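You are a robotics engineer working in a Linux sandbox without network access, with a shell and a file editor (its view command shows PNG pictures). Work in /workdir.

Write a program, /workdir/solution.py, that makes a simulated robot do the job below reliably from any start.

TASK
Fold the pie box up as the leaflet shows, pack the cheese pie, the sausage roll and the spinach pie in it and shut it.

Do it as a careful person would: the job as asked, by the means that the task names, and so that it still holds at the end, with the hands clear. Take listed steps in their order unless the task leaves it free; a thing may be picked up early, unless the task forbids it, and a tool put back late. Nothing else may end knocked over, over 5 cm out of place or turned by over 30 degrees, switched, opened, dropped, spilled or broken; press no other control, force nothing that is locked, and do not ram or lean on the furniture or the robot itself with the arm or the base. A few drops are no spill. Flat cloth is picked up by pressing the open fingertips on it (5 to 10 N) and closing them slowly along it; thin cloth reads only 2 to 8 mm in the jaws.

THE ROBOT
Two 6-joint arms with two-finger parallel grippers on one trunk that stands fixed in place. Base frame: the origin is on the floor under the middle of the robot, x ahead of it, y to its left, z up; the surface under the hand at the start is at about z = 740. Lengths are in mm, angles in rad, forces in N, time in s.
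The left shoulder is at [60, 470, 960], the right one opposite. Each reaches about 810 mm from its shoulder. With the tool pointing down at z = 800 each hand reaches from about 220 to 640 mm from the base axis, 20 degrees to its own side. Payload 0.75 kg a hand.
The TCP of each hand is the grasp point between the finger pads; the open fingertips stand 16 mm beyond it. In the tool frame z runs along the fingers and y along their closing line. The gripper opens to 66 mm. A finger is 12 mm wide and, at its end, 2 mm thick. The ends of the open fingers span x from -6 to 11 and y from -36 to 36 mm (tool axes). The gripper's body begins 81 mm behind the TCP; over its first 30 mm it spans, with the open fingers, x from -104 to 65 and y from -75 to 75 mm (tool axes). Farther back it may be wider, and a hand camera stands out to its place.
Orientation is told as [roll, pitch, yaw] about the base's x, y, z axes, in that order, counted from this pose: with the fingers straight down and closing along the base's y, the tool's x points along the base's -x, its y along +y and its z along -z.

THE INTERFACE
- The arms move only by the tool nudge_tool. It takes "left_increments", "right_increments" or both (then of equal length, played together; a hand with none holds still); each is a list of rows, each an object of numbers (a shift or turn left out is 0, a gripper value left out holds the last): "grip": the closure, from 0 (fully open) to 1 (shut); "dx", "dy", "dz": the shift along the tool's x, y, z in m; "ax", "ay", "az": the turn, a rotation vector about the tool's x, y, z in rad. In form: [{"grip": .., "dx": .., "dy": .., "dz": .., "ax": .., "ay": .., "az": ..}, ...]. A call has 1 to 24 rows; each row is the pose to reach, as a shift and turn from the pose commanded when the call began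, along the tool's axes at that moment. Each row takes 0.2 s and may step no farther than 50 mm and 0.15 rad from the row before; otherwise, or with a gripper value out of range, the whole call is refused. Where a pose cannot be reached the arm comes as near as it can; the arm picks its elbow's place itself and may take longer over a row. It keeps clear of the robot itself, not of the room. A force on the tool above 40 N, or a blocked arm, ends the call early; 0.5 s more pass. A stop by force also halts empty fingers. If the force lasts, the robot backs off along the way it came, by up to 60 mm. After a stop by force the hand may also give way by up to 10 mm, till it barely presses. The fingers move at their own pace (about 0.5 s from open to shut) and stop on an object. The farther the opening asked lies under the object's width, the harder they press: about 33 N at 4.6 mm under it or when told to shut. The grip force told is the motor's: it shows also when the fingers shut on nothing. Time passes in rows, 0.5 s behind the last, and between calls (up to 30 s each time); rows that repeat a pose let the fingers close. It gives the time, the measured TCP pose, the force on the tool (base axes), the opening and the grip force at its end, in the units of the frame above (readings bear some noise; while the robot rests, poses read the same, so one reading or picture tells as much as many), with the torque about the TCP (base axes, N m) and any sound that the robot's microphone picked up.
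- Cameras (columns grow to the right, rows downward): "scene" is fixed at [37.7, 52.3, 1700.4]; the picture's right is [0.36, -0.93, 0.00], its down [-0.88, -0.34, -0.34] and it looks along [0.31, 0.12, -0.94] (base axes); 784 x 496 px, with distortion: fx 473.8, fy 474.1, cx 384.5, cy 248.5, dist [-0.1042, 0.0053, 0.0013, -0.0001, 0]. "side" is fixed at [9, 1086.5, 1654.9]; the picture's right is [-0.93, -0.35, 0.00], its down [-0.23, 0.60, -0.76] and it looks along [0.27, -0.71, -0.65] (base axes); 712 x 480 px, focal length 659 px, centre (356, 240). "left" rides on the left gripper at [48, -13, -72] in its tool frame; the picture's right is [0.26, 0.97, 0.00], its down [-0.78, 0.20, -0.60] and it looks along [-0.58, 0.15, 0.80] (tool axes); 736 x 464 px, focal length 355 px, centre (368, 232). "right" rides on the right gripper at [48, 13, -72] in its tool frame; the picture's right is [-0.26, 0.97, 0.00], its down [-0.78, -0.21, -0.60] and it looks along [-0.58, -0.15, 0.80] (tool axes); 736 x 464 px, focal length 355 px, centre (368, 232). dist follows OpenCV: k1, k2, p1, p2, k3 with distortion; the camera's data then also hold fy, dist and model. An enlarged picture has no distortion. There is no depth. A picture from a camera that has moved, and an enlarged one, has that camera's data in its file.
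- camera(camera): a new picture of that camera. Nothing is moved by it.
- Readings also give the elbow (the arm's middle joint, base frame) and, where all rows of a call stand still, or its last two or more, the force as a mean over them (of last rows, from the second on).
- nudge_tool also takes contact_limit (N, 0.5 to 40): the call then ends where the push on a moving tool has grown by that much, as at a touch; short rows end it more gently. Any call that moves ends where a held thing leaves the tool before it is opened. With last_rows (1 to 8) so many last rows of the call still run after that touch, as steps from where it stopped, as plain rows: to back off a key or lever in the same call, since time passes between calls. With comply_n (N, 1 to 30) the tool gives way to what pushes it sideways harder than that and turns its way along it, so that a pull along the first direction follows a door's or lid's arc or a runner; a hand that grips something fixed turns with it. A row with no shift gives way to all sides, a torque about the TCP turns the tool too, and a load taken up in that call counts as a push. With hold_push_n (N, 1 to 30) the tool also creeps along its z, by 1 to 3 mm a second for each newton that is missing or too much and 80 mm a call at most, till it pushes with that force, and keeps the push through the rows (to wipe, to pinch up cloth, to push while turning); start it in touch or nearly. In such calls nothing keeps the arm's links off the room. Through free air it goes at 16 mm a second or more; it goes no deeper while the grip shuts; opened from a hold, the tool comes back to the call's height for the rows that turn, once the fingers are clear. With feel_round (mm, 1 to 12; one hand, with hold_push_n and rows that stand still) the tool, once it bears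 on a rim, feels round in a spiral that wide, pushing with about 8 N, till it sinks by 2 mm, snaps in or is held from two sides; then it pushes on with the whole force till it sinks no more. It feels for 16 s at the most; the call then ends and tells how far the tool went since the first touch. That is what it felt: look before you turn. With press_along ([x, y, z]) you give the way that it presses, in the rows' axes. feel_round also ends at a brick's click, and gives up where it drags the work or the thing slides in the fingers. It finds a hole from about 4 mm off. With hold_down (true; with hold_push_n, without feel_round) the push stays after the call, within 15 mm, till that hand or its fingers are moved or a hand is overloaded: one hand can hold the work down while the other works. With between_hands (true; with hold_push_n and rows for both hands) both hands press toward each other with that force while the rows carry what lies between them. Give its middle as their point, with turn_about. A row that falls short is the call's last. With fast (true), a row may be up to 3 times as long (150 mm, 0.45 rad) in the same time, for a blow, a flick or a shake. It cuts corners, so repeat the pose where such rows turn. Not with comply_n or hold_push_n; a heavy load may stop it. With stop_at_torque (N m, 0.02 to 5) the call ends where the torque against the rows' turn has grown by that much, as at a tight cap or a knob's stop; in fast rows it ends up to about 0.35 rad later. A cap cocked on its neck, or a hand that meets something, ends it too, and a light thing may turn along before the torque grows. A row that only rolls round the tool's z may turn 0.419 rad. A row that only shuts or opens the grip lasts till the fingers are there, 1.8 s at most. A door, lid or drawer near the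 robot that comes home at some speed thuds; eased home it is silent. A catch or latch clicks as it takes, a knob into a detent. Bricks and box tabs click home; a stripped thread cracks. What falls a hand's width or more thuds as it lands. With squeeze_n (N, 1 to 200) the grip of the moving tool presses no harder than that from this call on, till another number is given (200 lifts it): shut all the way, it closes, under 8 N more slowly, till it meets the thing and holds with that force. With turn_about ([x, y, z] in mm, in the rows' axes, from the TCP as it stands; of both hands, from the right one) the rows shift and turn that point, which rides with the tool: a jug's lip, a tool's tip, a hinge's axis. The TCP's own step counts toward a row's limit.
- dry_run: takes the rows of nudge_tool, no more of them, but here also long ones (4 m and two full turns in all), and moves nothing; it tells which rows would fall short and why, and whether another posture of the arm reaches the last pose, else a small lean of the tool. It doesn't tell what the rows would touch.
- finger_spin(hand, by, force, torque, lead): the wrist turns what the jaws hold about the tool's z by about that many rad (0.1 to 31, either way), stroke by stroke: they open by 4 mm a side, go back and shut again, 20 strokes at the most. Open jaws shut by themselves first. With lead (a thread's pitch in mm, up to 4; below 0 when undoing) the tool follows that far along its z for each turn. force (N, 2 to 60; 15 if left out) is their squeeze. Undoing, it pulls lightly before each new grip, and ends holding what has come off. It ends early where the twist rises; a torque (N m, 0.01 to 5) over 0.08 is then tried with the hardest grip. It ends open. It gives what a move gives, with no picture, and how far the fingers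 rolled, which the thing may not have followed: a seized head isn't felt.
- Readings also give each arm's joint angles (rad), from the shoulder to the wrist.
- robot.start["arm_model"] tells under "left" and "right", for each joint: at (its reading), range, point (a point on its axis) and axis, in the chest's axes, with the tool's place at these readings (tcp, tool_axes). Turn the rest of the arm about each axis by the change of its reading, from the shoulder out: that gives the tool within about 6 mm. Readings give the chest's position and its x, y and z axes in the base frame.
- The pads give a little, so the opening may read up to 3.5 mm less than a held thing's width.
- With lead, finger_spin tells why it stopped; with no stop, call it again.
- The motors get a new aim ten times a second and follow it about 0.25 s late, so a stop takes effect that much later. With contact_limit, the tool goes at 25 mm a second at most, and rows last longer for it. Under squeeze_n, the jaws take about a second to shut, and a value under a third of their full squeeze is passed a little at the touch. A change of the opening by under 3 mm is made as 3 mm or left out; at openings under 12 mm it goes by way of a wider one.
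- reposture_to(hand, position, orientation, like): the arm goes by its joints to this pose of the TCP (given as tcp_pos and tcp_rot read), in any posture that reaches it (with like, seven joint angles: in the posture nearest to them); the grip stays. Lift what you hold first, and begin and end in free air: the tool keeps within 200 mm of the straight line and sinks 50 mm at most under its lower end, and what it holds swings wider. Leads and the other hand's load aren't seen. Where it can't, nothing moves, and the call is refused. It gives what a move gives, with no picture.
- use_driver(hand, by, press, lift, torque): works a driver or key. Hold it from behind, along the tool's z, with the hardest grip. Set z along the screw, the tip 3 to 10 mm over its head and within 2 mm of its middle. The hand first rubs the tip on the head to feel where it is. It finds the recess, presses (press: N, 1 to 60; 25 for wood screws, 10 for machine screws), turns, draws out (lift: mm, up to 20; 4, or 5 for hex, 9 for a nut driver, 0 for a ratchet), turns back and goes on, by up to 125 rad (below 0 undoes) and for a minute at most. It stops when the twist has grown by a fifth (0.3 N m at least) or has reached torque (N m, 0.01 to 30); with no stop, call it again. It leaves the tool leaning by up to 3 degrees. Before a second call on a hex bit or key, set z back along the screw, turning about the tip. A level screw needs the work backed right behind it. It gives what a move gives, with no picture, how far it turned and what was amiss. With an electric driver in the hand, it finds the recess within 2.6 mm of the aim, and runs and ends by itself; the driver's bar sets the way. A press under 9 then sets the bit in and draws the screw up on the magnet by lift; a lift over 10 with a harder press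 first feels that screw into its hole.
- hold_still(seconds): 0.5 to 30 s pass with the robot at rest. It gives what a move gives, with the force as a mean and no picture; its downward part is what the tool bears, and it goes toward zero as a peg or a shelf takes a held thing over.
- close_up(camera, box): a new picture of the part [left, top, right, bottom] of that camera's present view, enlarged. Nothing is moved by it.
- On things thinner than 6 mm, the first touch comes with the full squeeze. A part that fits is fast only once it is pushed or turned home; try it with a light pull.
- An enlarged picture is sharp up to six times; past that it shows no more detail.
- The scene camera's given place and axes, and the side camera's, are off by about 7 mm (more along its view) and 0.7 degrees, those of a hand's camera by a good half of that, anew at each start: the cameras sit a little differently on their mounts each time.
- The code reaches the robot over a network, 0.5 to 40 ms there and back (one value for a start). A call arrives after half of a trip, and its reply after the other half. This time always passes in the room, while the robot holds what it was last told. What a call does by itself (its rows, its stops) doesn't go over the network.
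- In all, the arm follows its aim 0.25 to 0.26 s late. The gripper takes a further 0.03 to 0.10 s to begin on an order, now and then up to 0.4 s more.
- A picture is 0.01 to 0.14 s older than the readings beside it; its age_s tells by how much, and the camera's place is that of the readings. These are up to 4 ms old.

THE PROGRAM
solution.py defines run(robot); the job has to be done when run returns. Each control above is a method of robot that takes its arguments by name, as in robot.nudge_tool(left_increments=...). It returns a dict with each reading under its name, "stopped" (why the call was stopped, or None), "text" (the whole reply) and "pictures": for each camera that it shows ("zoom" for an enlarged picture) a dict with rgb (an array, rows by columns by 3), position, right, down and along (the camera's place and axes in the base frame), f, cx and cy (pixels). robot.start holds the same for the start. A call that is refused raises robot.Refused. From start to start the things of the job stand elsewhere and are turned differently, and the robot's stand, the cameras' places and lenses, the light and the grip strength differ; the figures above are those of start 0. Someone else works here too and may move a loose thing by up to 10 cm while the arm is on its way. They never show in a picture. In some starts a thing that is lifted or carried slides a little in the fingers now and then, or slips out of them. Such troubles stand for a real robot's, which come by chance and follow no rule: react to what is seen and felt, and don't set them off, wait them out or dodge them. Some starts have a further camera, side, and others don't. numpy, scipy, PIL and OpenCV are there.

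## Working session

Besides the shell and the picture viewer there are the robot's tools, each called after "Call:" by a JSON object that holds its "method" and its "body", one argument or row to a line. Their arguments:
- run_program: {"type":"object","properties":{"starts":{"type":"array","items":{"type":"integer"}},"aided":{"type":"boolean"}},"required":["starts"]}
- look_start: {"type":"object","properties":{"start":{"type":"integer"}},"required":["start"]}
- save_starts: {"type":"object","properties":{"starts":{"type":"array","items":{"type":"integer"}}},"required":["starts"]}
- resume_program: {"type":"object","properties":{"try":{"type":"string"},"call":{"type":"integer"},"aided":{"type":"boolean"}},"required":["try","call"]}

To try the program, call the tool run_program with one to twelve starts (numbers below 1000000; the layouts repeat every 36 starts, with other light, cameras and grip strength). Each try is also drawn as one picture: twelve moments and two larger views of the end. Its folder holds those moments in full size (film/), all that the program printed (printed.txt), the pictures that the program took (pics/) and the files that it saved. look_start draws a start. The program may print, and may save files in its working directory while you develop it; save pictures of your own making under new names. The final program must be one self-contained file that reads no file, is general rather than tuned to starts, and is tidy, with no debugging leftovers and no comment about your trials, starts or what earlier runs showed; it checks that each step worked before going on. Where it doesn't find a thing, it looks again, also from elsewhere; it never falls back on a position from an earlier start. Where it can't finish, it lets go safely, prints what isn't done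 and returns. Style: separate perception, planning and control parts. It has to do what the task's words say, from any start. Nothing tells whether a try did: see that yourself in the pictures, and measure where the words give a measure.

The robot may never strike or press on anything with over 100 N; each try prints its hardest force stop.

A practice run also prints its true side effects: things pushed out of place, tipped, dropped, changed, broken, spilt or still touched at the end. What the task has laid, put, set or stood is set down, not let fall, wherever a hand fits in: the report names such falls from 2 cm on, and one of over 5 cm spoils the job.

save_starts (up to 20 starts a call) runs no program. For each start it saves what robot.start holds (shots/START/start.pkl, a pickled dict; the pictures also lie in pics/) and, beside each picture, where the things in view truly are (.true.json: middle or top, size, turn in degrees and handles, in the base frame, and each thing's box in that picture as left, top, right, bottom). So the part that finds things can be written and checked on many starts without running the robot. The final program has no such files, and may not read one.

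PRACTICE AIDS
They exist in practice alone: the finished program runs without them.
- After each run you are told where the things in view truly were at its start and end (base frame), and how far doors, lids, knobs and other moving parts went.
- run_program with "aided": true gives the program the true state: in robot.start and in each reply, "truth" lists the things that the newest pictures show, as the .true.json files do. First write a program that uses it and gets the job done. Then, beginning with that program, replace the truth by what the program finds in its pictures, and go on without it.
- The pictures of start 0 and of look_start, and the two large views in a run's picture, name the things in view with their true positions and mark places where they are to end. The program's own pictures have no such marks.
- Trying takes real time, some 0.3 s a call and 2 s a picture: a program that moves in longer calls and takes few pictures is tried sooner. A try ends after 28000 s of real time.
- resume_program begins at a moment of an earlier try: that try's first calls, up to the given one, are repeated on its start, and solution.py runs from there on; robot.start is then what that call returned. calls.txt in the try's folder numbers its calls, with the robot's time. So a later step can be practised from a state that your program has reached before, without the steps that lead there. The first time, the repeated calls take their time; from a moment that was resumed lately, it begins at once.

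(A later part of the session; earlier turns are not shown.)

Call:
{"method": "run_program", "body": {
  "starts": [3,9,17,48,36,38,43,44],
  "aided": true
}}

```text
start 3: the program ran to its end; ended at 1000 s after 587 calls; force stops 0; side effects: none; picture: runs/076_start3/film.png
truly, at the start (base frame, mm): pie box middle [343.0, 175.0, 741.0], turned -70.0 degrees; cheese pie middle [356.0, -75.0, 756.0], turned -163.0 degrees; pie box inside top [347.0, 177.0, 742.0], turned -70.0 degrees; sausage roll middle [381.0, -159.0, 756.0], turned -163.0 degrees; spinach pie middle [406.0, -243.0, 754.0], turned -163.0 degrees; pie box back wall middle [429.0, 206.0, 741.0], turned to -0.1 degrees (shut 90.0, open 0.0); pie box left outer wall middle [301.0, 291.0, 741.0], turned to -0.0 degrees (shut 90.0, open 0.0); pie box front wall middle [259.0, 145.0, 741.0], turned to 0.1 degrees (shut 90.0, open 0.0); pie box left back ear middle [388.0, 313.0, 741.0], turned to -0.0 degrees (shut 90.0, open 0.0); pie box right outer wall middle [385.0, 60.0, 741.0], turned to 0.0 degrees (shut 90.0, open 0.0); pie box right back ear middle [466.0, 98.0, 741.0], turned to -0.0 degrees (shut 90.0, open 0.0); pie box lid middle [513.0, 237.0, 741.0], turned to 0.0 degrees (shut 90.0, open 0.0); pie box left wall top middle [290.0, 323.0, 741.0], turned to 0.0 degrees (shut 90.0, open 0.0); pie box left front ear middle [221.0, 253.0, 741.0], turned to -0.0 degrees (shut 90.0, open 0.0); pastry tray middle [381.0, -159.0, 745.0], turned -163.0 degrees; pie box right front ear middle [299.0, 38.0, 741.0], turned to -0.0 degrees (shut 90.0, open 0.0)
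truly, at the end (base frame, mm): pie box middle [377.0, 152.0, 741.0], turned -84.0 degrees; cheese pie middle [359.0, 191.0, 752.0], turned 3.0 degrees; pie box inside top [381.0, 153.0, 742.0], turned -84.0 degrees; sausage roll middle [420.0, 130.0, 753.0], turned 95.0 degrees; spinach pie middle [368.0, 115.0, 752.0], turned -5.0 degrees; dehumidifier fan middle [530.0, -590.0, 910.0], turned to -0.0 degrees (shut 0.0, open 360.0); pie box left wall top middle [369.0, 241.0, 805.0], turned to 88.6 degrees (shut 90.0, open 0.0); pie box left outer wall middle [369.0, 243.0, 773.0], turned to 89.6 degrees (shut 90.0, open 0.0); pie box left lid wing middle [369.0, 234.0, 779.0], turned to 90.5 degrees (shut 90.0, open 0.0); pie box left front ear middle [336.0, 238.0, 772.0], turned to 89.5 degrees (shut 90.0, open 0.0); pie box left inner wall middle [369.0, 238.0, 774.0], turned to 90.8 degrees (shut 90.0, open 0.0); pie box left back ear middle [401.0, 244.0, 771.0], turned to 89.5 degrees (shut 90.0, open 0.0); dehumidifier switch middle [401.0, -770.0, 915.0], turned to -0.0 degrees (shut 0.0, open 56.0); pie box lid middle [378.0, 153.0, 803.0], turned to 91.5 degrees (shut 90.0, open 0.0); pie box front wall middle [319.0, 147.0, 773.0], turned to 89.4 degrees (shut 90.0, open 0.0); pie box tuck flap middle [321.0, 147.0, 772.0], turned to 88.1 degrees (shut 90.0, open 0.0)
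truly, parts that move: pie box back wall turns from 90 (shut) to 0 (open) degrees: -0.1 at the start, -0.1 to 148.1 on the way, 90.6 at the end; pie box left outer wall turns from 90 (shut) to 0 (open) degrees: -0 at the start, -0.5 to 90.4 on the way, 89.6 at the end; pie box front wall turns from 90 (shut) to 0 (open) degrees: 0.1 at the start, -0 to 143.1 on the way, 89.4 at the end; pie box left back ear turns from 90 (shut) to 0 (open) degrees: -0 at the start, -29.1 to 154.1 on the way, 89.5 at the end; pie box right outer wall turns from 90 (shut) to 0 (open) degrees: 0 at the start, 0 to 90.4 on the way, 89.6 at the end; pie box right back ear turns from 90 (shut) to 0 (open) degrees: -0 at the start, -21.2 to 157.4 on the way, 89.5 at the end; pie box lid turns from 90 (shut) to 0 (open) degrees: 0 at the start, -2.9 to 91.5 on the way, 91.5 at the end; pie box left wall top turns from 90 (shut) to 0 (open) degrees: 0 at the start, -0.3 to 102.7 on the way, 88.6 at the end
The box is folded, packed and shut.

start 9: the program ran to its end; ended at 1027 s after 599 calls; force stops 0; side effects: none; picture: runs/076_start9/film.png
truly, at the start (base frame, mm): pie box middle [384.0, 315.0, 741.0], turned -69.0 degrees; cheese pie middle [409.0, -136.0, 754.0], turned -29.0 degrees; pie box inside top [387.0, 316.0, 742.0], turned -69.0 degrees; sausage roll middle [452.0, -59.0, 755.0], turned -29.0 degrees; spinach pie middle [495.0, 18.0, 754.0], turned -29.0 degrees; pie box back wall middle [468.0, 347.0, 741.0], turned to -0.0 degrees (shut 90.0, open 0.0); pie box right back ear middle [507.0, 240.0, 741.0], turned to 0.0 degrees (shut 90.0, open 0.0); pie box right outer wall middle [428.0, 200.0, 741.0], turned to -0.0 degrees (shut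 90.0, open 0.0); pie box front wall middle [299.0, 282.0, 741.0], turned to 0.0 degrees (shut 90.0, open 0.0); pie box right wall top middle [440.0, 168.0, 741.0], turned to 0.0 degrees (shut 90.0, open 0.0); pie box lid middle [552.0, 379.0, 741.0], turned to -0.0 degrees (shut 90.0, open 0.0); pie box left back ear middle [426.0, 453.0, 741.0], turned to 0.0 degrees (shut 90.0, open 0.0); pie box left outer wall middle [340.0, 429.0, 741.0], turned to -0.0 degrees (shut 90.0, open 0.0); pie box right front ear middle [341.0, 176.0, 741.0], turned to -0.0 degrees (shut 90.0, open 0.0); pie box right lid wing middle [591.0, 280.0, 741.0], turned to 0.0 degrees (shut 90.0, open 0.0); pie box right inner wall middle [452.0, 136.0, 741.0], turned to 0.0 degrees (shut 90.0, open 0.0)
truly, at the end (base frame, mm): pie box middle [356.0, 159.0, 741.0], turned -86.0 degrees; cheese pie middle [341.0, 197.0, 752.0], turned -176.0 degrees; pie box inside top [360.0, 160.0, 742.0], turned -86.0 degrees; sausage roll middle [396.0, 133.0, 753.0], turned -86.0 degrees; spinach pie middle [343.0, 120.0, 752.0], turned -101.0 degrees; dehumidifier fan middle [530.0, -490.0, 910.0], turned to -0.0 degrees (shut 0.0, open 360.0); pie box left wall top middle [349.0, 248.0, 805.0], turned to 87.5 degrees (shut 90.0, open 0.0); pie box left outer wall middle [349.0, 250.0, 773.0], turned to 89.6 degrees (shut 90.0, open 0.0); pie box left lid wing middle [349.0, 241.0, 779.0], turned to 90.1 degrees (shut 90.0, open 0.0); pie box left inner wall middle [349.0, 245.0, 774.0], turned to 91.9 degrees (shut 90.0, open 0.0); pie box left front ear middle [316.0, 245.0, 772.0], turned to 89.5 degrees (shut 90.0, open 0.0); pie box left back ear middle [381.0, 250.0, 771.0], turned to 89.5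 degrees (shut 90.0, open 0.0); pie box lid middle [356.0, 159.0, 803.0], turned to 91.4 degrees (shut 90.0, open 0.0); pie box front wall middle [297.0, 155.0, 773.0], turned to 89.4 degrees (shut 90.0, open 0.0); pie box tuck flap middle [299.0, 155.0, 772.0], turned to 88.2 degrees (shut 90.0, open 0.0); pie box back wall middle [414.0, 164.0, 773.0], turned to 90.7 degrees (shut 90.0, open 0.0)
truly, parts that move: pie box back wall turns from 90 (shut) to 0 (open) degrees: -0 at the start, -0 to 148.2 on the way, 90.7 at the end; pie box right back ear turns from 90 (shut) to 0 (open) degrees: 0 at the start, -8.2 to 156.4 on the way, 89.5 at the end; pie box right outer wall turns from 90 (shut) to 0 (open) degrees: -0 at the start, -3.7 to 90.4 on the way, 89.6 at the end; pie box front wall turns from 90 (shut) to 0 (open) degrees: 0 at the start, 0 to 143.4 on the way, 89.4 at the end; pie box right wall top turns from 90 (shut) to 0 (open) degrees: 0 at the start, -0.3 to 100.5 on the way, 88.6 at the end; pie box lid turns from 90 (shut) to 0 (open) degrees: -0 at the start, -0.7 to 91.5 on the way, 91.4 at the end; pie box left back ear turns from 90 (shut) to 0 (open) degrees: 0 at the start, -27.4 to 155.4 on the way, 89.5 at the end; pie box left outer wall turns from 90 (shut) to 0 (open) degrees: -0 at the start, -0.3 to 90.4 on the way, 89.6 at the end
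The box is folded, packed and shut.

start 17: the program ran to its end; ended at 572 s after 372 calls; force stops 0; side effects: none; picture: runs/076_start17/film.png
truly, at the start (base frame, mm): pie box middle [318.0, 54.0, 741.0], turned -116.0 degrees; cheese pie middle [270.0, -235.0, 755.0], turned -105.0 degrees; pie box inside top [322.0, 52.0, 742.0], turned -116.0 degrees; sausage roll middle [355.0, -258.0, 756.0], turned -105.0 degrees; spinach pie middle [440.0, -280.0, 755.0], turned -105.0 degrees; pie box back wall middle [399.0, 13.0, 741.0], turned to 0.0 degrees (shut 90.0, open 0.0); pastry tray middle [355.0, -257.0, 745.0], turned -105.0 degrees; pie box right back ear middle [347.0, -89.0, 741.0], turned to 0.0 degrees (shut 90.0, open 0.0); pie box right outer wall middle [264.0, -57.0, 741.0], turned to 0.1 degrees (shut 90.0, open 0.0); pie box left back ear middle [449.0, 116.0, 741.0], turned to 0.0 degrees (shut 90.0, open 0.0); pie box front wall middle [238.0, 94.0, 741.0], turned to -0.0 degrees (shut 90.0, open 0.0); pie box lid middle [479.0, -27.0, 741.0], turned to 0.0 degrees (shut 90.0, open 0.0); pie box left outer wall middle [373.0, 164.0, 741.0], turned to -0.0 degrees (shut 90.0, open 0.0); pie box right wall top middle [248.0, -87.0, 741.0], turned to -0.1 degrees (shut 90.0, open 0.0); pie box right front ear middle [188.0, -9.0, 741.0], turned to -0.0 degrees (shut 90.0, open 0.0); pie box right lid wing middle [433.0, -123.0, 741.0], turned to 0.0 degrees (shut 90.0, open 0.0)
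truly, at the end (base frame, mm): pie box middle [308.0, 114.0, 741.0], turned -105.0 degrees; cheese pie middle [292.0, -194.0, 755.0], turned -117.0 degrees; pie box inside top [312.0, 113.0, 742.0], turned -105.0 degrees; sausage roll middle [370.0, -234.0, 756.0], turned -117.0 degrees; spinach pie middle [448.0, -274.0, 755.0], turned -117.0 degrees; dehumidifier fan middle [480.0, -690.0, 910.0], turned to -0.0 degrees (shut 0.0, open 360.0); pie box left inner wall middle [356.0, 299.0, 741.0], turned to 0.1 degrees (shut 90.0, open 0.0); pie box left wall top middle [347.0, 266.0, 741.0], turned to -0.1 degrees (shut 90.0, open 0.0); pastry tray middle [370.0, -234.0, 745.0], turned -117.0 degrees; pie box left outer wall middle [339.0, 233.0, 741.0], turned to -0.0 degrees (shut 90.0, open 0.0); pie box left front ear middle [251.0, 247.0, 741.0], turned to -0.0 degrees (shut 90.0, open 0.0); pie box left back ear middle [423.0, 202.0, 741.0], turned to 0.0 degrees (shut 90.0, open 0.0); pie box left lid wing middle [510.0, 171.0, 741.0], turned to 0.1 degrees (shut 90.0, open 0.0); pie box front wall middle [221.0, 136.0, 741.0], turned to 0.1 degrees (shut 90.0, open 0.0)
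truly, parts that move: pie box back wall turns from 90 (shut) to 0 (open) degrees: 0 at the start, 0 to 0.2 on the way, 0 at the end; pie box right back ear turns from 90 (shut) to 0 (open) degrees: 0 at the start, 0 to 0.1 on the way, 0.1 at the end; pie box right outer wall turns from 90 (shut) to 0 (open) degrees: 0.1 at the start, 0 to 0.1 on the way, 0.1 at the end; pie box left back ear turns from 90 (shut) to 0 (open) degrees: 0 at the start, 0 to 0 on the way, 0 at the end; pie box front wall turns from 90 (shut) to 0 (open) degrees: -0 at the start, -0 to 0.1 on the way, 0.1 at the end; pie box lid turns from 90 (shut) to 0 (open) degrees: 0 at the start, 0 to 0.1 on the way, 0 at the end; pie box left outer wall turns from 90 (shut) to 0 (open) degrees: -0 at the start, -0.1 to 0.2 on the way, -0 at the end; pie box right wall top turns from 90 (shut) to 0 (open) degrees: -0.1 at the start, -0.1 to -0.1 on the way, -0.1 at the end
Could not raise the back wall: the blank does not slide to its place
Could not raise the back wall: the blank does not slide to its place
Not done: raise the back wall; raise the front wall; fold the right back ear in; fold the right front ear in; raise the right side; set the back wall upright; roll and lock the right side; fold the left back ear in; fold the left front ear in; raise the left side; roll and lock the left side; pack the cheese pie; pack the sausage roll; pack the spinach pie; fold the lid's left wing; fold the lid's tuck; fold the lid's right wing; shut the lid

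start 48: the program ran to its end; ended at 991 s after 580 calls; force stops 0; side effects: pb roll broken; picture: runs/076_start48/film.png
truly, at the start (base frame, mm): pie box middle [372.0, 92.0, 741.0], turned -66.0 degrees; cheese pie middle [406.0, -177.0, 756.0], turned -169.0 degrees; pie box inside top [375.0, 94.0, 742.0], turned -66.0 degrees; sausage roll middle [422.0, -263.0, 756.0], turned -169.0 degrees; spinach pie middle [439.0, -349.0, 754.0], turned -169.0 degrees; pie box front wall middle [290.0, 55.0, 741.0], turned to 0.0 degrees (shut 90.0, open 0.0); pie box left front ear middle [243.0, 160.0, 741.0], turned to 0.0 degrees (shut 90.0, open 0.0); pie box right front ear middle [338.0, -48.0, 741.0], turned to 0.0 degrees (shut 90.0, open 0.0); pie box back wall middle [454.0, 130.0, 741.0], turned to -0.1 degrees (shut 90.0, open 0.0); pie box left outer wall middle [321.0, 204.0, 741.0], turned to 0.0 degrees (shut 90.0, open 0.0); pie box right outer wall middle [423.0, -19.0, 741.0], turned to 0.1 degrees (shut 90.0, open 0.0); pie box left wall top middle [307.0, 236.0, 741.0], turned to -0.0 degrees (shut 90.0, open 0.0); pie box right wall top middle [437.0, -51.0, 741.0], turned to -0.2 degrees (shut 90.0, open 0.0); pie box left back ear middle [405.0, 233.0, 741.0], turned to -0.0 degrees (shut 90.0, open 0.0); pie box right back ear middle [500.0, 25.0, 741.0], turned to -0.0 degrees (shut 90.0, open 0.0); pastry tray middle [422.0, -263.0, 745.0], turned -169.0 degrees
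truly, at the end (base frame, mm): pie box middle [376.0, 158.0, 741.0], turned -85.0 degrees; cheese pie middle [360.0, 193.0, 752.0], turned 5.0 degrees; pie box inside top [380.0, 158.0, 742.0], turned -85.0 degrees; sausage roll middle [417.0, 127.0, 751.0], turned 93.0 degrees; spinach pie middle [365.0, 119.0, 752.0], turned 0.0 degrees; pie box left wall top middle [369.0, 246.0, 805.0], turned to 89.6 degrees (shut 90.0, open 0.0); pie box left outer wall middle [368.0, 249.0, 773.0], turned to 89.6 degrees (shut 90.0, open 0.0); pie box left lid wing middle [369.0, 240.0, 779.0], turned to 90.7 degrees (shut 90.0, open 0.0); pie box left front ear middle [336.0, 244.0, 772.0], turned to 89.5 degrees (shut 90.0, open 0.0); pie box left inner wall middle [369.0, 244.0, 774.0], turned to 89.7 degrees (shut 90.0, open 0.0); dehumidifier fan middle [530.0, -690.0, 910.0], turned to -0.0 degrees (shut 0.0, open 360.0); pie box left back ear middle [401.0, 249.0, 771.0], turned to 89.5 degrees (shut 90.0, open 0.0); pastry tray middle [423.0, -263.0, 744.0], turned -169.0 degrees; pie box lid middle [376.0, 158.0, 803.0], turned to 91.4 degrees (shut 90.0, open 0.0); pie box front wall middle [317.0, 153.0, 773.0], turned to 89.4 degrees (shut 90.0, open 0.0); pie box tuck flap middle [319.0, 153.0, 772.0], turned to 88.2 degrees (shut 90.0, open 0.0)
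truly, parts that move: pie box front wall turns from 90 (shut) to 0 (open) degrees: 0 at the start, -0.6 to 144.2 on the way, 89.4 at the end; pie box left front ear turns from 90 (shut) to 0 (open) degrees: 0 at the start, -27.1 to 152.4 on the way, 89.5 at the end; pie box right front ear turns from 90 (shut) to 0 (open) degrees: 0 at the start, -7 to 148.4 on the way, 89.5 at the end; pie box back wall turns from 90 (shut) to 0 (open) degrees: -0.1 at the start, -0.1 to 148 on the way, 90.7 at the end; pie box left outer wall turns from 90 (shut) to 0 (open) degrees: 0 at the start, -0.2 to 90.4 on the way, 89.6 at the end; pie box right outer wall turns from 90 (shut) to 0 (open) degrees: 0.1 at the start, -2.3 to 90.4 on the way, 89.6 at the end; pie box left wall top turns from 90 (shut) to 0 (open) degrees: -0 at the start, -0.2 to 103.5 on the way, 89.6 at the end; pie box right wall top turns from 90 (shut) to 0 (open) degrees: -0.2 at the start, -0.3 to 101.2 on the way, 89.1 at the end
Could not pack the sausage roll: it is not in the jaws as it should be
The box is folded, packed and shut.

start 36: the program ran to its end; ended at 942 s after 535 calls; force stops 0; side effects: none; picture: runs/076_start36/film.png
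truly, at the start (base frame, mm): pie box middle [322.0, 276.0, 741.0], turned -76.0 degrees; cheese pie middle [302.0, -76.0, 754.0], turned -78.0 degrees; pie box inside top [326.0, 277.0, 742.0], turned -76.0 degrees; sausage roll middle [388.0, -57.0, 755.0], turned -78.0 degrees; spinach pie middle [474.0, -39.0, 754.0], turned -78.0 degrees; pie box back wall middle [410.0, 298.0, 741.0], turned to -0.0 degrees (shut 90.0, open 0.0); pie box left back ear middle [380.0, 409.0, 741.0], turned to 0.0 degrees (shut 90.0, open 0.0); pie box lid middle [496.0, 320.0, 741.0], turned to -0.0 degrees (shut 90.0, open 0.0); pie box left lid wing middle [472.0, 424.0, 741.0], turned to 0.0 degrees (shut 90.0, open 0.0); pie box left outer wall middle [292.0, 395.0, 741.0], turned to -0.0 degrees (shut 90.0, open 0.0); pie box left wall top middle [284.0, 429.0, 741.0], turned to 0.0 degrees (shut 90.0, open 0.0); pie box right back ear middle [436.0, 187.0, 741.0], turned to 0.0 degrees (shut 90.0, open 0.0); pie box left inner wall middle [275.0, 462.0, 741.0], turned to 0.0 degrees (shut 90.0, open 0.0); pie box right lid wing middle [524.0, 217.0, 741.0], turned to 0.0 degrees (shut 90.0, open 0.0); pie box tuck flap middle [580.0, 341.0, 741.0], turned to -0.0 degrees (shut 90.0, open 0.0); pie box front wall middle [235.0, 254.0, 741.0], turned to 0.0 degrees (shut 90.0, open 0.0)
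truly, at the end (base frame, mm): pie box middle [380.0, 156.0, 741.0], turned -85.0 degrees; cheese pie middle [360.0, 192.0, 752.0], turned 4.0 degrees; pie box inside top [384.0, 156.0, 742.0], turned -85.0 degrees; sausage roll middle [421.0, 131.0, 753.0], turned 97.0 degrees; spinach pie middle [367.0, 119.0, 752.0], turned 16.0 degrees; dehumidifier fan middle [480.0, -540.0, 910.0], turned to -0.0 degrees (shut 0.0, open 360.0); dehumidifier switch middle [352.0, -720.0, 915.0], turned to -0.0 degrees (shut 0.0, open 56.0); pie box left wall top middle [373.0, 244.0, 805.0], turned to 88.2 degrees (shut 90.0, open 0.0); pie box left outer wall middle [373.0, 247.0, 773.0], turned to 89.6 degrees (shut 90.0, open 0.0); pie box left front ear middle [340.0, 241.0, 772.0], turned to 89.5 degrees (shut 90.0, open 0.0); pie box left lid wing middle [373.0, 237.0, 779.0], turned to 92.3 degrees (shut 90.0, open 0.0); pie box left inner wall middle [373.0, 241.0, 774.0], turned to 91.2 degrees (shut 90.0, open 0.0); pie box left back ear middle [405.0, 247.0, 771.0], turned to 89.5 degrees (shut 90.0, open 0.0); pie box lid middle [381.0, 156.0, 803.0], turned to 91.5 degrees (shut 90.0, open 0.0); pie box front wall middle [322.0, 151.0, 773.0], turned to 89.4 degrees (shut 90.0, open 0.0); pie box tuck flap middle [324.0, 151.0, 772.0], turned to 88.1 degrees (shut 90.0, open 0.0)
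truly, parts that move: pie box back wall turns from 90 (shut) to 0 (open) degrees: -0 at the start, -0 to 147.8 on the way, 90.6 at the end; pie box left back ear turns from 90 (shut) to 0 (open) degrees: 0 at the start, -27.8 to 154.2 on the way, 89.5 at the end; pie box lid turns from 90 (shut) to 0 (open) degrees: -0 at the start, -3.4 to 91.5 on the way, 91.5 at the end; pie box left lid wing turns from 90 (shut) to 0 (open) degrees: 0 at the start, 0 to 155.9 on the way, 92.3 at the end; pie box left outer wall turns from 90 (shut) to 0 (open) degrees: -0 at the start, -0.6 to 90.4 on the way, 89.6 at the end; pie box left wall top turns from 90 (shut) to 0 (open) degrees: 0 at the start, -0.3 to 103.8 on the way, 88.2 at the end; pie box right back ear turns from 90 (shut) to 0 (open) degrees: 0 at the start, -7.7 to 159.4 on the way, 89.5 at the end; pie box left inner wall turns from 90 (shut) to 0 (open) degrees: 0 at the start, 0 to 108.6 on the way, 91.2 at the end
Could not fold the right back ear in: the box has not come along
The box is folded, packed and shut.

start 38: the program ran to its end; ended at 904 s after 516 calls; force stops 0; side effects: none; picture: runs/076_start38/film.png
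truly, at the start (base frame, mm): pie box middle [310.0, 161.0, 741.0], turned -110.0 degrees; cheese pie middle [374.0, -105.0, 754.0], turned -175.0 degrees; pie box inside top [313.0, 159.0, 742.0], turned -110.0 degrees; sausage roll middle [382.0, -192.0, 755.0], turned -175.0 degrees; spinach pie middle [391.0, -280.0, 754.0], turned -175.0 degrees; pastry tray middle [382.0, -192.0, 744.0], turned -175.0 degrees; pie box back wall middle [395.0, 129.0, 741.0], turned to -0.0 degrees (shut 90.0, open 0.0); pie box left back ear middle [433.0, 237.0, 741.0], turned to 0.0 degrees (shut 90.0, open 0.0); pie box left outer wall middle [353.0, 276.0, 741.0], turned to -0.0 degrees (shut 90.0, open 0.0); pie box left wall top middle [365.0, 308.0, 741.0], turned to 0.0 degrees (shut 90.0, open 0.0); pie box lid middle [478.0, 98.0, 741.0], turned to -0.0 degrees (shut 90.0, open 0.0); pie box left lid wing middle [517.0, 197.0, 741.0], turned to 0.0 degrees (shut 90.0, open 0.0); pie box front wall middle [225.0, 192.0, 741.0], turned to 0.0 degrees (shut 90.0, open 0.0); pie box left inner wall middle [377.0, 340.0, 741.0], turned to 0.0 degrees (shut 90.0, open 0.0); pie box left front ear middle [266.0, 299.0, 741.0], turned to -0.0 degrees (shut 90.0, open 0.0); pie box right back ear middle [353.0, 22.0, 741.0], turned to 0.0 degrees (shut 90.0, open 0.0)
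truly, at the end (base frame, mm): pie box middle [373.0, 149.0, 741.0], turned -86.0 degrees; cheese pie middle [360.0, 184.0, 752.0], turned 1.0 degrees; pie box inside top [377.0, 149.0, 742.0], turned -86.0 degrees; sausage roll middle [414.0, 117.0, 753.0], turned 93.0 degrees; spinach pie middle [361.0, 109.0, 752.0], turned -28.0 degrees; dehumidifier fan middle [480.0, -640.0, 910.0], turned to -0.0 degrees (shut 0.0, open 360.0); pie box left wall top middle [368.0, 238.0, 805.0], turned to 88.7 degrees (shut 90.0, open 0.0); pie box left outer wall middle [368.0, 240.0, 773.0], turned to 89.6 degrees (shut 90.0, open 0.0); pie box left lid wing middle [368.0, 231.0, 779.0], turned to 90.5 degrees (shut 90.0, open 0.0); pie box left front ear middle [335.0, 235.0, 772.0], turned to 89.5 degrees (shut 90.0, open 0.0); pie box left inner wall middle [368.0, 235.0, 774.0], turned to 90.6 degrees (shut 90.0, open 0.0); pie box left back ear middle [400.0, 240.0, 771.0], turned to 89.5 degrees (shut 90.0, open 0.0); pie box lid middle [374.0, 149.0, 803.0], turned to 91.5 degrees (shut 90.0, open 0.0); pastry tray middle [382.0, -192.0, 744.0], turned -175.0 degrees; pie box front wall middle [315.0, 145.0, 773.0], turned to 89.4 degrees (shut 90.0, open 0.0); pie box tuck flap middle [317.0, 145.0, 772.0], turned to 88.1 degrees (shut 90.0, open 0.0)
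truly, parts that move: pie box back wall turns from 90 (shut) to 0 (open) degrees: -0 at the start, -0 to 148.1 on the way, 90.6 at the end; pie box left back ear turns from 90 (shut) to 0 (open) degrees: 0 at the start, -25.3 to 155.3 on the way, 89.5 at the end; pie box left outer wall turns from 90 (shut) to 0 (open) degrees: -0 at the start, -0.4 to 90.4 on the way, 89.6 at the end; pie box left wall top turns from 90 (shut) to 0 (open) degrees: 0 at the start, -0.3 to 103.6 on the way, 88.7 at the end; pie box lid turns from 90 (shut) to 0 (open) degrees: -0 at the start, -1 to 91.5 on the way, 91.5 at the end; pie box left lid wing turns from 90 (shut) to 0 (open) degrees: 0 at the start, 0 to 153.1 on the way, 90.5 at the end; pie box front wall turns from 90 (shut) to 0 (open) degrees: 0 at the start, 0 to 141.5 on the way, 89.4 at the end; pie box left inner wall turns from 90 (shut) to 0 (open) degrees: 0 at the start, 0 to 106.4 on the way, 90.6 at the end
The box is folded, packed and shut.

start 43: the program ran to its end; ended at 41 s after 25 calls; force stops 0; side effects: none; picture: runs/076_start43/film.png
truly, at the start (base frame, mm): pie box middle [301.0, 275.0, 741.0], turned -129.0 degrees; cheese pie middle [496.0, -110.0, 754.0], turned 88.0 degrees; pie box inside top [304.0, 272.0, 742.0], turned -129.0 degrees; sausage roll middle [408.0, -107.0, 755.0], turned 88.0 degrees; spinach pie middle [320.0, -104.0, 754.0], turned 88.0 degrees; pie box back wall middle [372.0, 219.0, 741.0], turned to -0.0 degrees (shut 90.0, open 0.0); pie box left back ear middle [441.0, 309.0, 741.0], turned to 0.0 degrees (shut 90.0, open 0.0); pie box left outer wall middle [377.0, 371.0, 741.0], turned to -0.0 degrees (shut 90.0, open 0.0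); pastry tray middle [408.0, -107.0, 744.0], turned 88.0 degrees; pie box left wall top middle [399.0, 398.0, 741.0], turned to 0.0 degrees (shut 90.0, open 0.0); pie box front wall middle [230.0, 331.0, 741.0], turned to 0.0 degrees (shut 90.0, open 0.0); pie box left front ear middle [302.0, 420.0, 741.0], turned to -0.0 degrees (shut 90.0, open 0.0); pie box left inner wall middle [420.0, 424.0, 741.0], turned to 0.0 degrees (shut 90.0, open 0.0); pie box right lid wing middle [376.0, 79.0, 741.0], turned to 0.0 degrees (shut 90.0, open 0.0); pie box lid middle [441.0, 163.0, 741.0], turned to -0.0 degrees (shut 90.0, open 0.0); pie box left lid wing middle [509.0, 245.0, 741.0], turned to 0.0 degrees (shut 90.0, open 0.0)
truly, at the end (base frame, mm): pie box middle [301.0, 275.0, 741.0], turned -129.0 degrees; cheese pie middle [496.0, -110.0, 754.0], turned 88.0 degrees; pie box inside top [304.0, 272.0, 742.0], turned -129.0 degrees; sausage roll middle [408.0, -107.0, 755.0], turned 88.0 degrees; spinach pie middle [320.0, -104.0, 754.0], turned 88.0 degrees; dehumidifier fan middle [480.0, -590.0, 910.0], turned to -0.0 degrees (shut 0.0, open 360.0); pie box left front ear middle [302.0, 420.0, 741.0], turned to -0.0 degrees (shut 90.0, open 0.0); pie box left wall top middle [399.0, 398.0, 741.0], turned to 0.0 degrees (shut 90.0, open 0.0); pie box left outer wall middle [377.0, 371.0, 741.0], turned to -0.0 degrees (shut 90.0, open 0.0); pie box left inner wall middle [420.0, 424.0, 741.0], turned to 0.0 degrees (shut 90.0, open 0.0); pie box front wall middle [230.0, 331.0, 741.0], turned to 0.0 degrees (shut 90.0, open 0.0); pie box left back ear middle [441.0, 309.0, 741.0], turned to 0.0 degrees (shut 90.0, open 0.0); dehumidifier switch middle [351.0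, -770.0, 915.0], turned to -0.0 degrees (shut 0.0, open 56.0); pie box back wall middle [372.0, 219.0, 741.0], turned to -0.0 degrees (shut 90.0, open 0.0); pie box right front ear middle [160.0, 241.0, 741.0], turned to -0.0 degrees (shut 90.0, open 0.0); pie box left lid wing middle [509.0, 245.0, 741.0], turned to 0.0 degrees (shut 90.0, open 0.0)
truly, parts that move: pie box back wall turns from 90 (shut) to 0 (open) degrees: -0 at the start, -0 to -0 on the way, -0 at the end; pie box left back ear turns from 90 (shut) to 0 (open) degrees: 0 at the start, 0 to 0 on the way, 0 at the end; pie box left outer wall turns from 90 (shut) to 0 (open) degrees: -0 at the start, -0 to -0 on the way, -0 at the end; pie box left wall top turns from 90 (shut) to 0 (open) degrees: 0 at the start, 0 to 0 on the way, 0 at the end; pie box front wall turns from 90 (shut) to 0 (open) degrees: 0 at the start, 0 to 0 on the way, 0 at the end; pie box left front ear turns from 90 (shut) to 0 (open) degrees: -0 at the start, -0 to -0 on the way, -0 at the end; pie box left inner wall turns from 90 (shut) to 0 (open) degrees: 0 at the start, 0 to 0 on the way, 0 at the end; pie box right lid wing turns from 90 (shut) to 0 (open) degrees: 0 at the start, 0 to 0 on the way, 0 at the end
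Could not find the things: a hand could not reach its place
While clearing the hands: a hand could not reach its place
Could not find the things: a hand could not reach its place
While clearing the hands: a hand could not reach its place
Not done: find the things; raise the back wall; raise the front wall; fold the right back ear in; fold the right front ear in; raise the right side; set the back wall upright; roll and lock the right side; fold the left back ear in; fold the left front ear in; raise the left side; roll and lock the left side; pack the cheese pie; pack the sausage roll; pack the spinach pie; fold the lid's left wing; fold the lid's tuck; fold the lid's right wing; shut the lid

start 44: the program ran to its end; ended at 902 s after 523 calls; force stops 0; side effects: none; picture: runs/076_start44/film.png
truly, at the start (base frame, mm): pie box middle [362.0, 20.0, 741.0], turned -126.0 degrees; cheese pie middle [600.0, -329.0, 754.0], turned 78.0 degrees; pie box inside top [365.0, 18.0, 742.0], turned -126.0 degrees; sausage roll middle [514.0, -311.0, 755.0], turned 78.0 degrees; spinach pie middle [428.0, -293.0, 754.0], turned 78.0 degrees; pie box front wall middle [288.0, 72.0, 741.0], turned to 0.0 degrees (shut 90.0, open 0.0); pie box back wall middle [436.0, -33.0, 741.0], turned to -0.0 degrees (shut 90.0, open 0.0); pie box right outer wall middle [290.0, -80.0, 741.0], turned to -0.0 degrees (shut 90.0, open 0.0); pie box left outer wall middle [433.0, 120.0, 741.0], turned to -0.0 degrees (shut 90.0, open 0.0); pie box right front ear middle [223.0, -22.0, 741.0], turned to -0.0 degrees (shut 90.0, open 0.0); pie box left front ear middle [356.0, 165.0, 741.0], turned to -0.0 degrees (shut 90.0, open 0.0); pie box right back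 ear middle [368.0, -125.0, 741.0], turned to 0.0 degrees (shut 90.0, open 0.0); pie box left back ear middle [501.0, 61.0, 741.0], turned to 0.0 degrees (shut 90.0, open 0.0); pie box right wall top middle [270.0, -108.0, 741.0], turned to 0.0 degrees (shut 90.0, open 0.0); pie box left wall top middle [453.0, 148.0, 741.0], turned to 0.0 degrees (shut 90.0, open 0.0); pie box right lid wing middle [447.0, -172.0, 741.0], turned to 0.0 degrees (shut 90.0, open 0.0)
truly, at the end (base frame, mm): pie box middle [375.0, 152.0, 741.0], turned -85.0 degrees; cheese pie middle [361.0, 189.0, 752.0], turned -176.0 degrees; pie box inside top [379.0, 152.0, 742.0], turned -85.0 degrees; sausage roll middle [415.0, 122.0, 753.0], turned -85.0 degrees; spinach pie middle [362.0, 115.0, 752.0], turned -126.0 degrees; pie box left wall top middle [367.0, 240.0, 805.0], turned to 88.0 degrees (shut 90.0, open 0.0); pie box left outer wall middle [366.0, 242.0, 773.0], turned to 89.6 degrees (shut 90.0, open 0.0); pie box left lid wing middle [367.0, 233.0, 779.0], turned to 92.5 degrees (shut 90.0, open 0.0); pie box left front ear middle [334.0, 237.0, 772.0], turned to 89.5 degrees (shut 90.0, open 0.0); pie box left inner wall middle [367.0, 237.0, 774.0], turned to 91.4 degrees (shut 90.0, open 0.0); pie box left back ear middle [398.0, 243.0, 771.0], turned to 89.5 degrees (shut 90.0, open 0.0); pastry tray middle [514.0, -311.0, 744.0], turned 78.0 degrees; dehumidifier fan middle [530.0, -740.0, 910.0], turned to -0.0 degrees (shut 0.0, open 360.0); pie box lid middle [375.0, 152.0, 803.0], turned to 91.3 degrees (shut 90.0, open 0.0); pie box front wall middle [316.0, 146.0, 773.0], turned to 89.4 degrees (shut 90.0, open 0.0); pie box tuck flap middle [318.0, 146.0, 772.0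], turned to 88.3 degrees (shut 90.0, open 0.0)
truly, parts that move: pie box front wall turns from 90 (shut) to 0 (open) degrees: 0 at the start, 0 to 144.3 on the way, 89.4 at the end; pie box back wall turns from 90 (shut) to 0 (open) degrees: -0 at the start, -0 to 147.7 on the way, 90.8 at the end; pie box right outer wall turns from 90 (shut) to 0 (open) degrees: -0 at the start, -3.3 to 90.4 on the way, 89.6 at the end; pie box left outer wall turns from 90 (shut) to 0 (open) degrees: -0 at the start, -0.2 to 90.4 on the way, 89.6 at the end; pie box right front ear turns from 90 (shut) to 0 (open) degrees: -0 at the start, -7.2 to 151.1 on the way, 89.5 at the end; pie box left front ear turns from 90 (shut) to 0 (open) degrees: -0 at the start, -27.6 to 152 on the way, 89.5 at the end; pie box right back ear turns from 90 (shut) to 0 (open) degrees: 0 at the start, -20.4 to 160.5 on the way, 89.5 at the end; pie box left back ear turns from 90 (shut) to 0 (open) degrees: 0 at the start, -26.8 to 158.9 on the way, 89.5 at the end
The box is folded, packed and shut.
```

```bash
cd /workdir; ./ov 76; for d in runs/076_*; do tail -2 $d/log.txt | head -1 | cut -c1-120; done
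```

```text
076_start17: Not done: raise the back wall; raise the front wall; fold the right back ear in; fold the 
!! raise the back wall: the blank does not slide to its place slide<raise_wall
!! raise the back wall: the blank does not slide to its place slide<raise_wall
END t572 cpu36 box(308,114,-105)  
076_start3: The box is folded, packed and shut.
END t1000 cpu65 box(377,152,-84) FW=89 BW=91 LID=92 TK=88 LW=90 RW=91 ch[-41 -14 12]/87/0 sa[26 40 13]/-1/0 sp[36 -13 12]/79/0
076_start36: The box is folded, packed and shut.
!! fold the right back ear in: the box has not come along carry<fold_ear
END t942 cpu67 box(380,156,-85) FW=89 BW=91 LID=92 TK=88 LW=92 RW=89 ch[-38 -17 12]/89/0 sa[28 39 13]/2/0 sp[36 -16 12]/-79/0
076_start38: The box is folded, packed and shut.
END t904 cpu58 box(373,149,-86) FW=89 BW=91 LID=92 TK=88 LW=90 RW=93 ch[-36 -11 12]/87/0 sa[35 39 13]/-1/0 sp[39 -15 12]/58/0
076_start43: Not done: find the things; raise the back wall; raise the front wall; fold the right back 
!! find the things: a hand could not reach its place send<go<calibrate<survey
!! find the things: a hand could not reach its place send<go<calibrate<survey
END t41 cpu5 box(301,275,-129)  
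076_start44: The box is folded, packed and shut.
END t902 cpu57 box(375,152,-85) FW=89 BW=91 LID=91 TK=88 LW=92 RW=92 ch[-38 -11 12]/89/0 sa[33 37 13]/0/0 sp[36 -16 12]/-41/0
076_start48: The box is folded, packed and shut.
!! pack the sausage roll: it is not in the jaws as it should be feel<pick_up<pack
END t991 cpu63 box(376,158,-85) FW=89 BW=91 LID=91 TK=88 LW=91 RW=91 ch[-36 -13 12]/-90/0 sa[34 38 11]/-2/0 sp[38 -14 12]/85/0
076_start9: The box is folded, packed and shut.
END t1027 cpu114 box(356,159,-86) FW=89 BW=91 LID=91 TK=88 LW=90 RW=92 ch[-39 -12 12]/-90/0 sa[29 38 13]/0/0 sp[38 -16 12]/-15/0
  look #372 v1 ag0.99/382 0.6s d[-4 -1 0] r[-0 0 -0] 
  look #584 v2 ag0.99/473 1.8s d[-2 -0 0] r[0 0 -1] 
  look #532 v2 ag0.98/459 2.0s d[-1 -7 0] r[0 0 0] 
  look #513 v2 ag0.99/426 1.9s d[-4 1 0] r[-0 0 0] 
  blank err [21.6 -5.8 -0. ] [-0.  -0.  -0.1] leaflet [592.2 208.  740. ] tray [ 383. -117.  740.] ['cheese pie', 'spina
  look #520 v2 ag0.98/435 1.9s d[-0 1 0] r[0 0 0] 
  look #577 v2 ag0.99/439 1.7s d[3 6 0] r[0 0 -1] 
  look #596 v2 ag0.99/439 1.8s d[-3 -3 -0] r[0 -0 1] 
```

```bash
cd /workdir && wc -l src/*.py && ls runs | tail -12
```

```text
   142 src/a_geo.py
    88 src/b_box.py
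   131 src/c_arm.py
   130 src/d_space.py
   158 src/e_motion.py
   318 src/f_see.py
    70 src/g2_eyes.py
   178 src/g_find.py
   316 src/h_moves.py
   301 src/i_plan.py
   143 src/j_hands.py
   610 src/k_job.py
  2585 total
074_start17
074_start3
074_start9
075_start4
076_start17
076_start3
076_start36
076_start38
076_start43
076_start44
076_start48
076_start9
```

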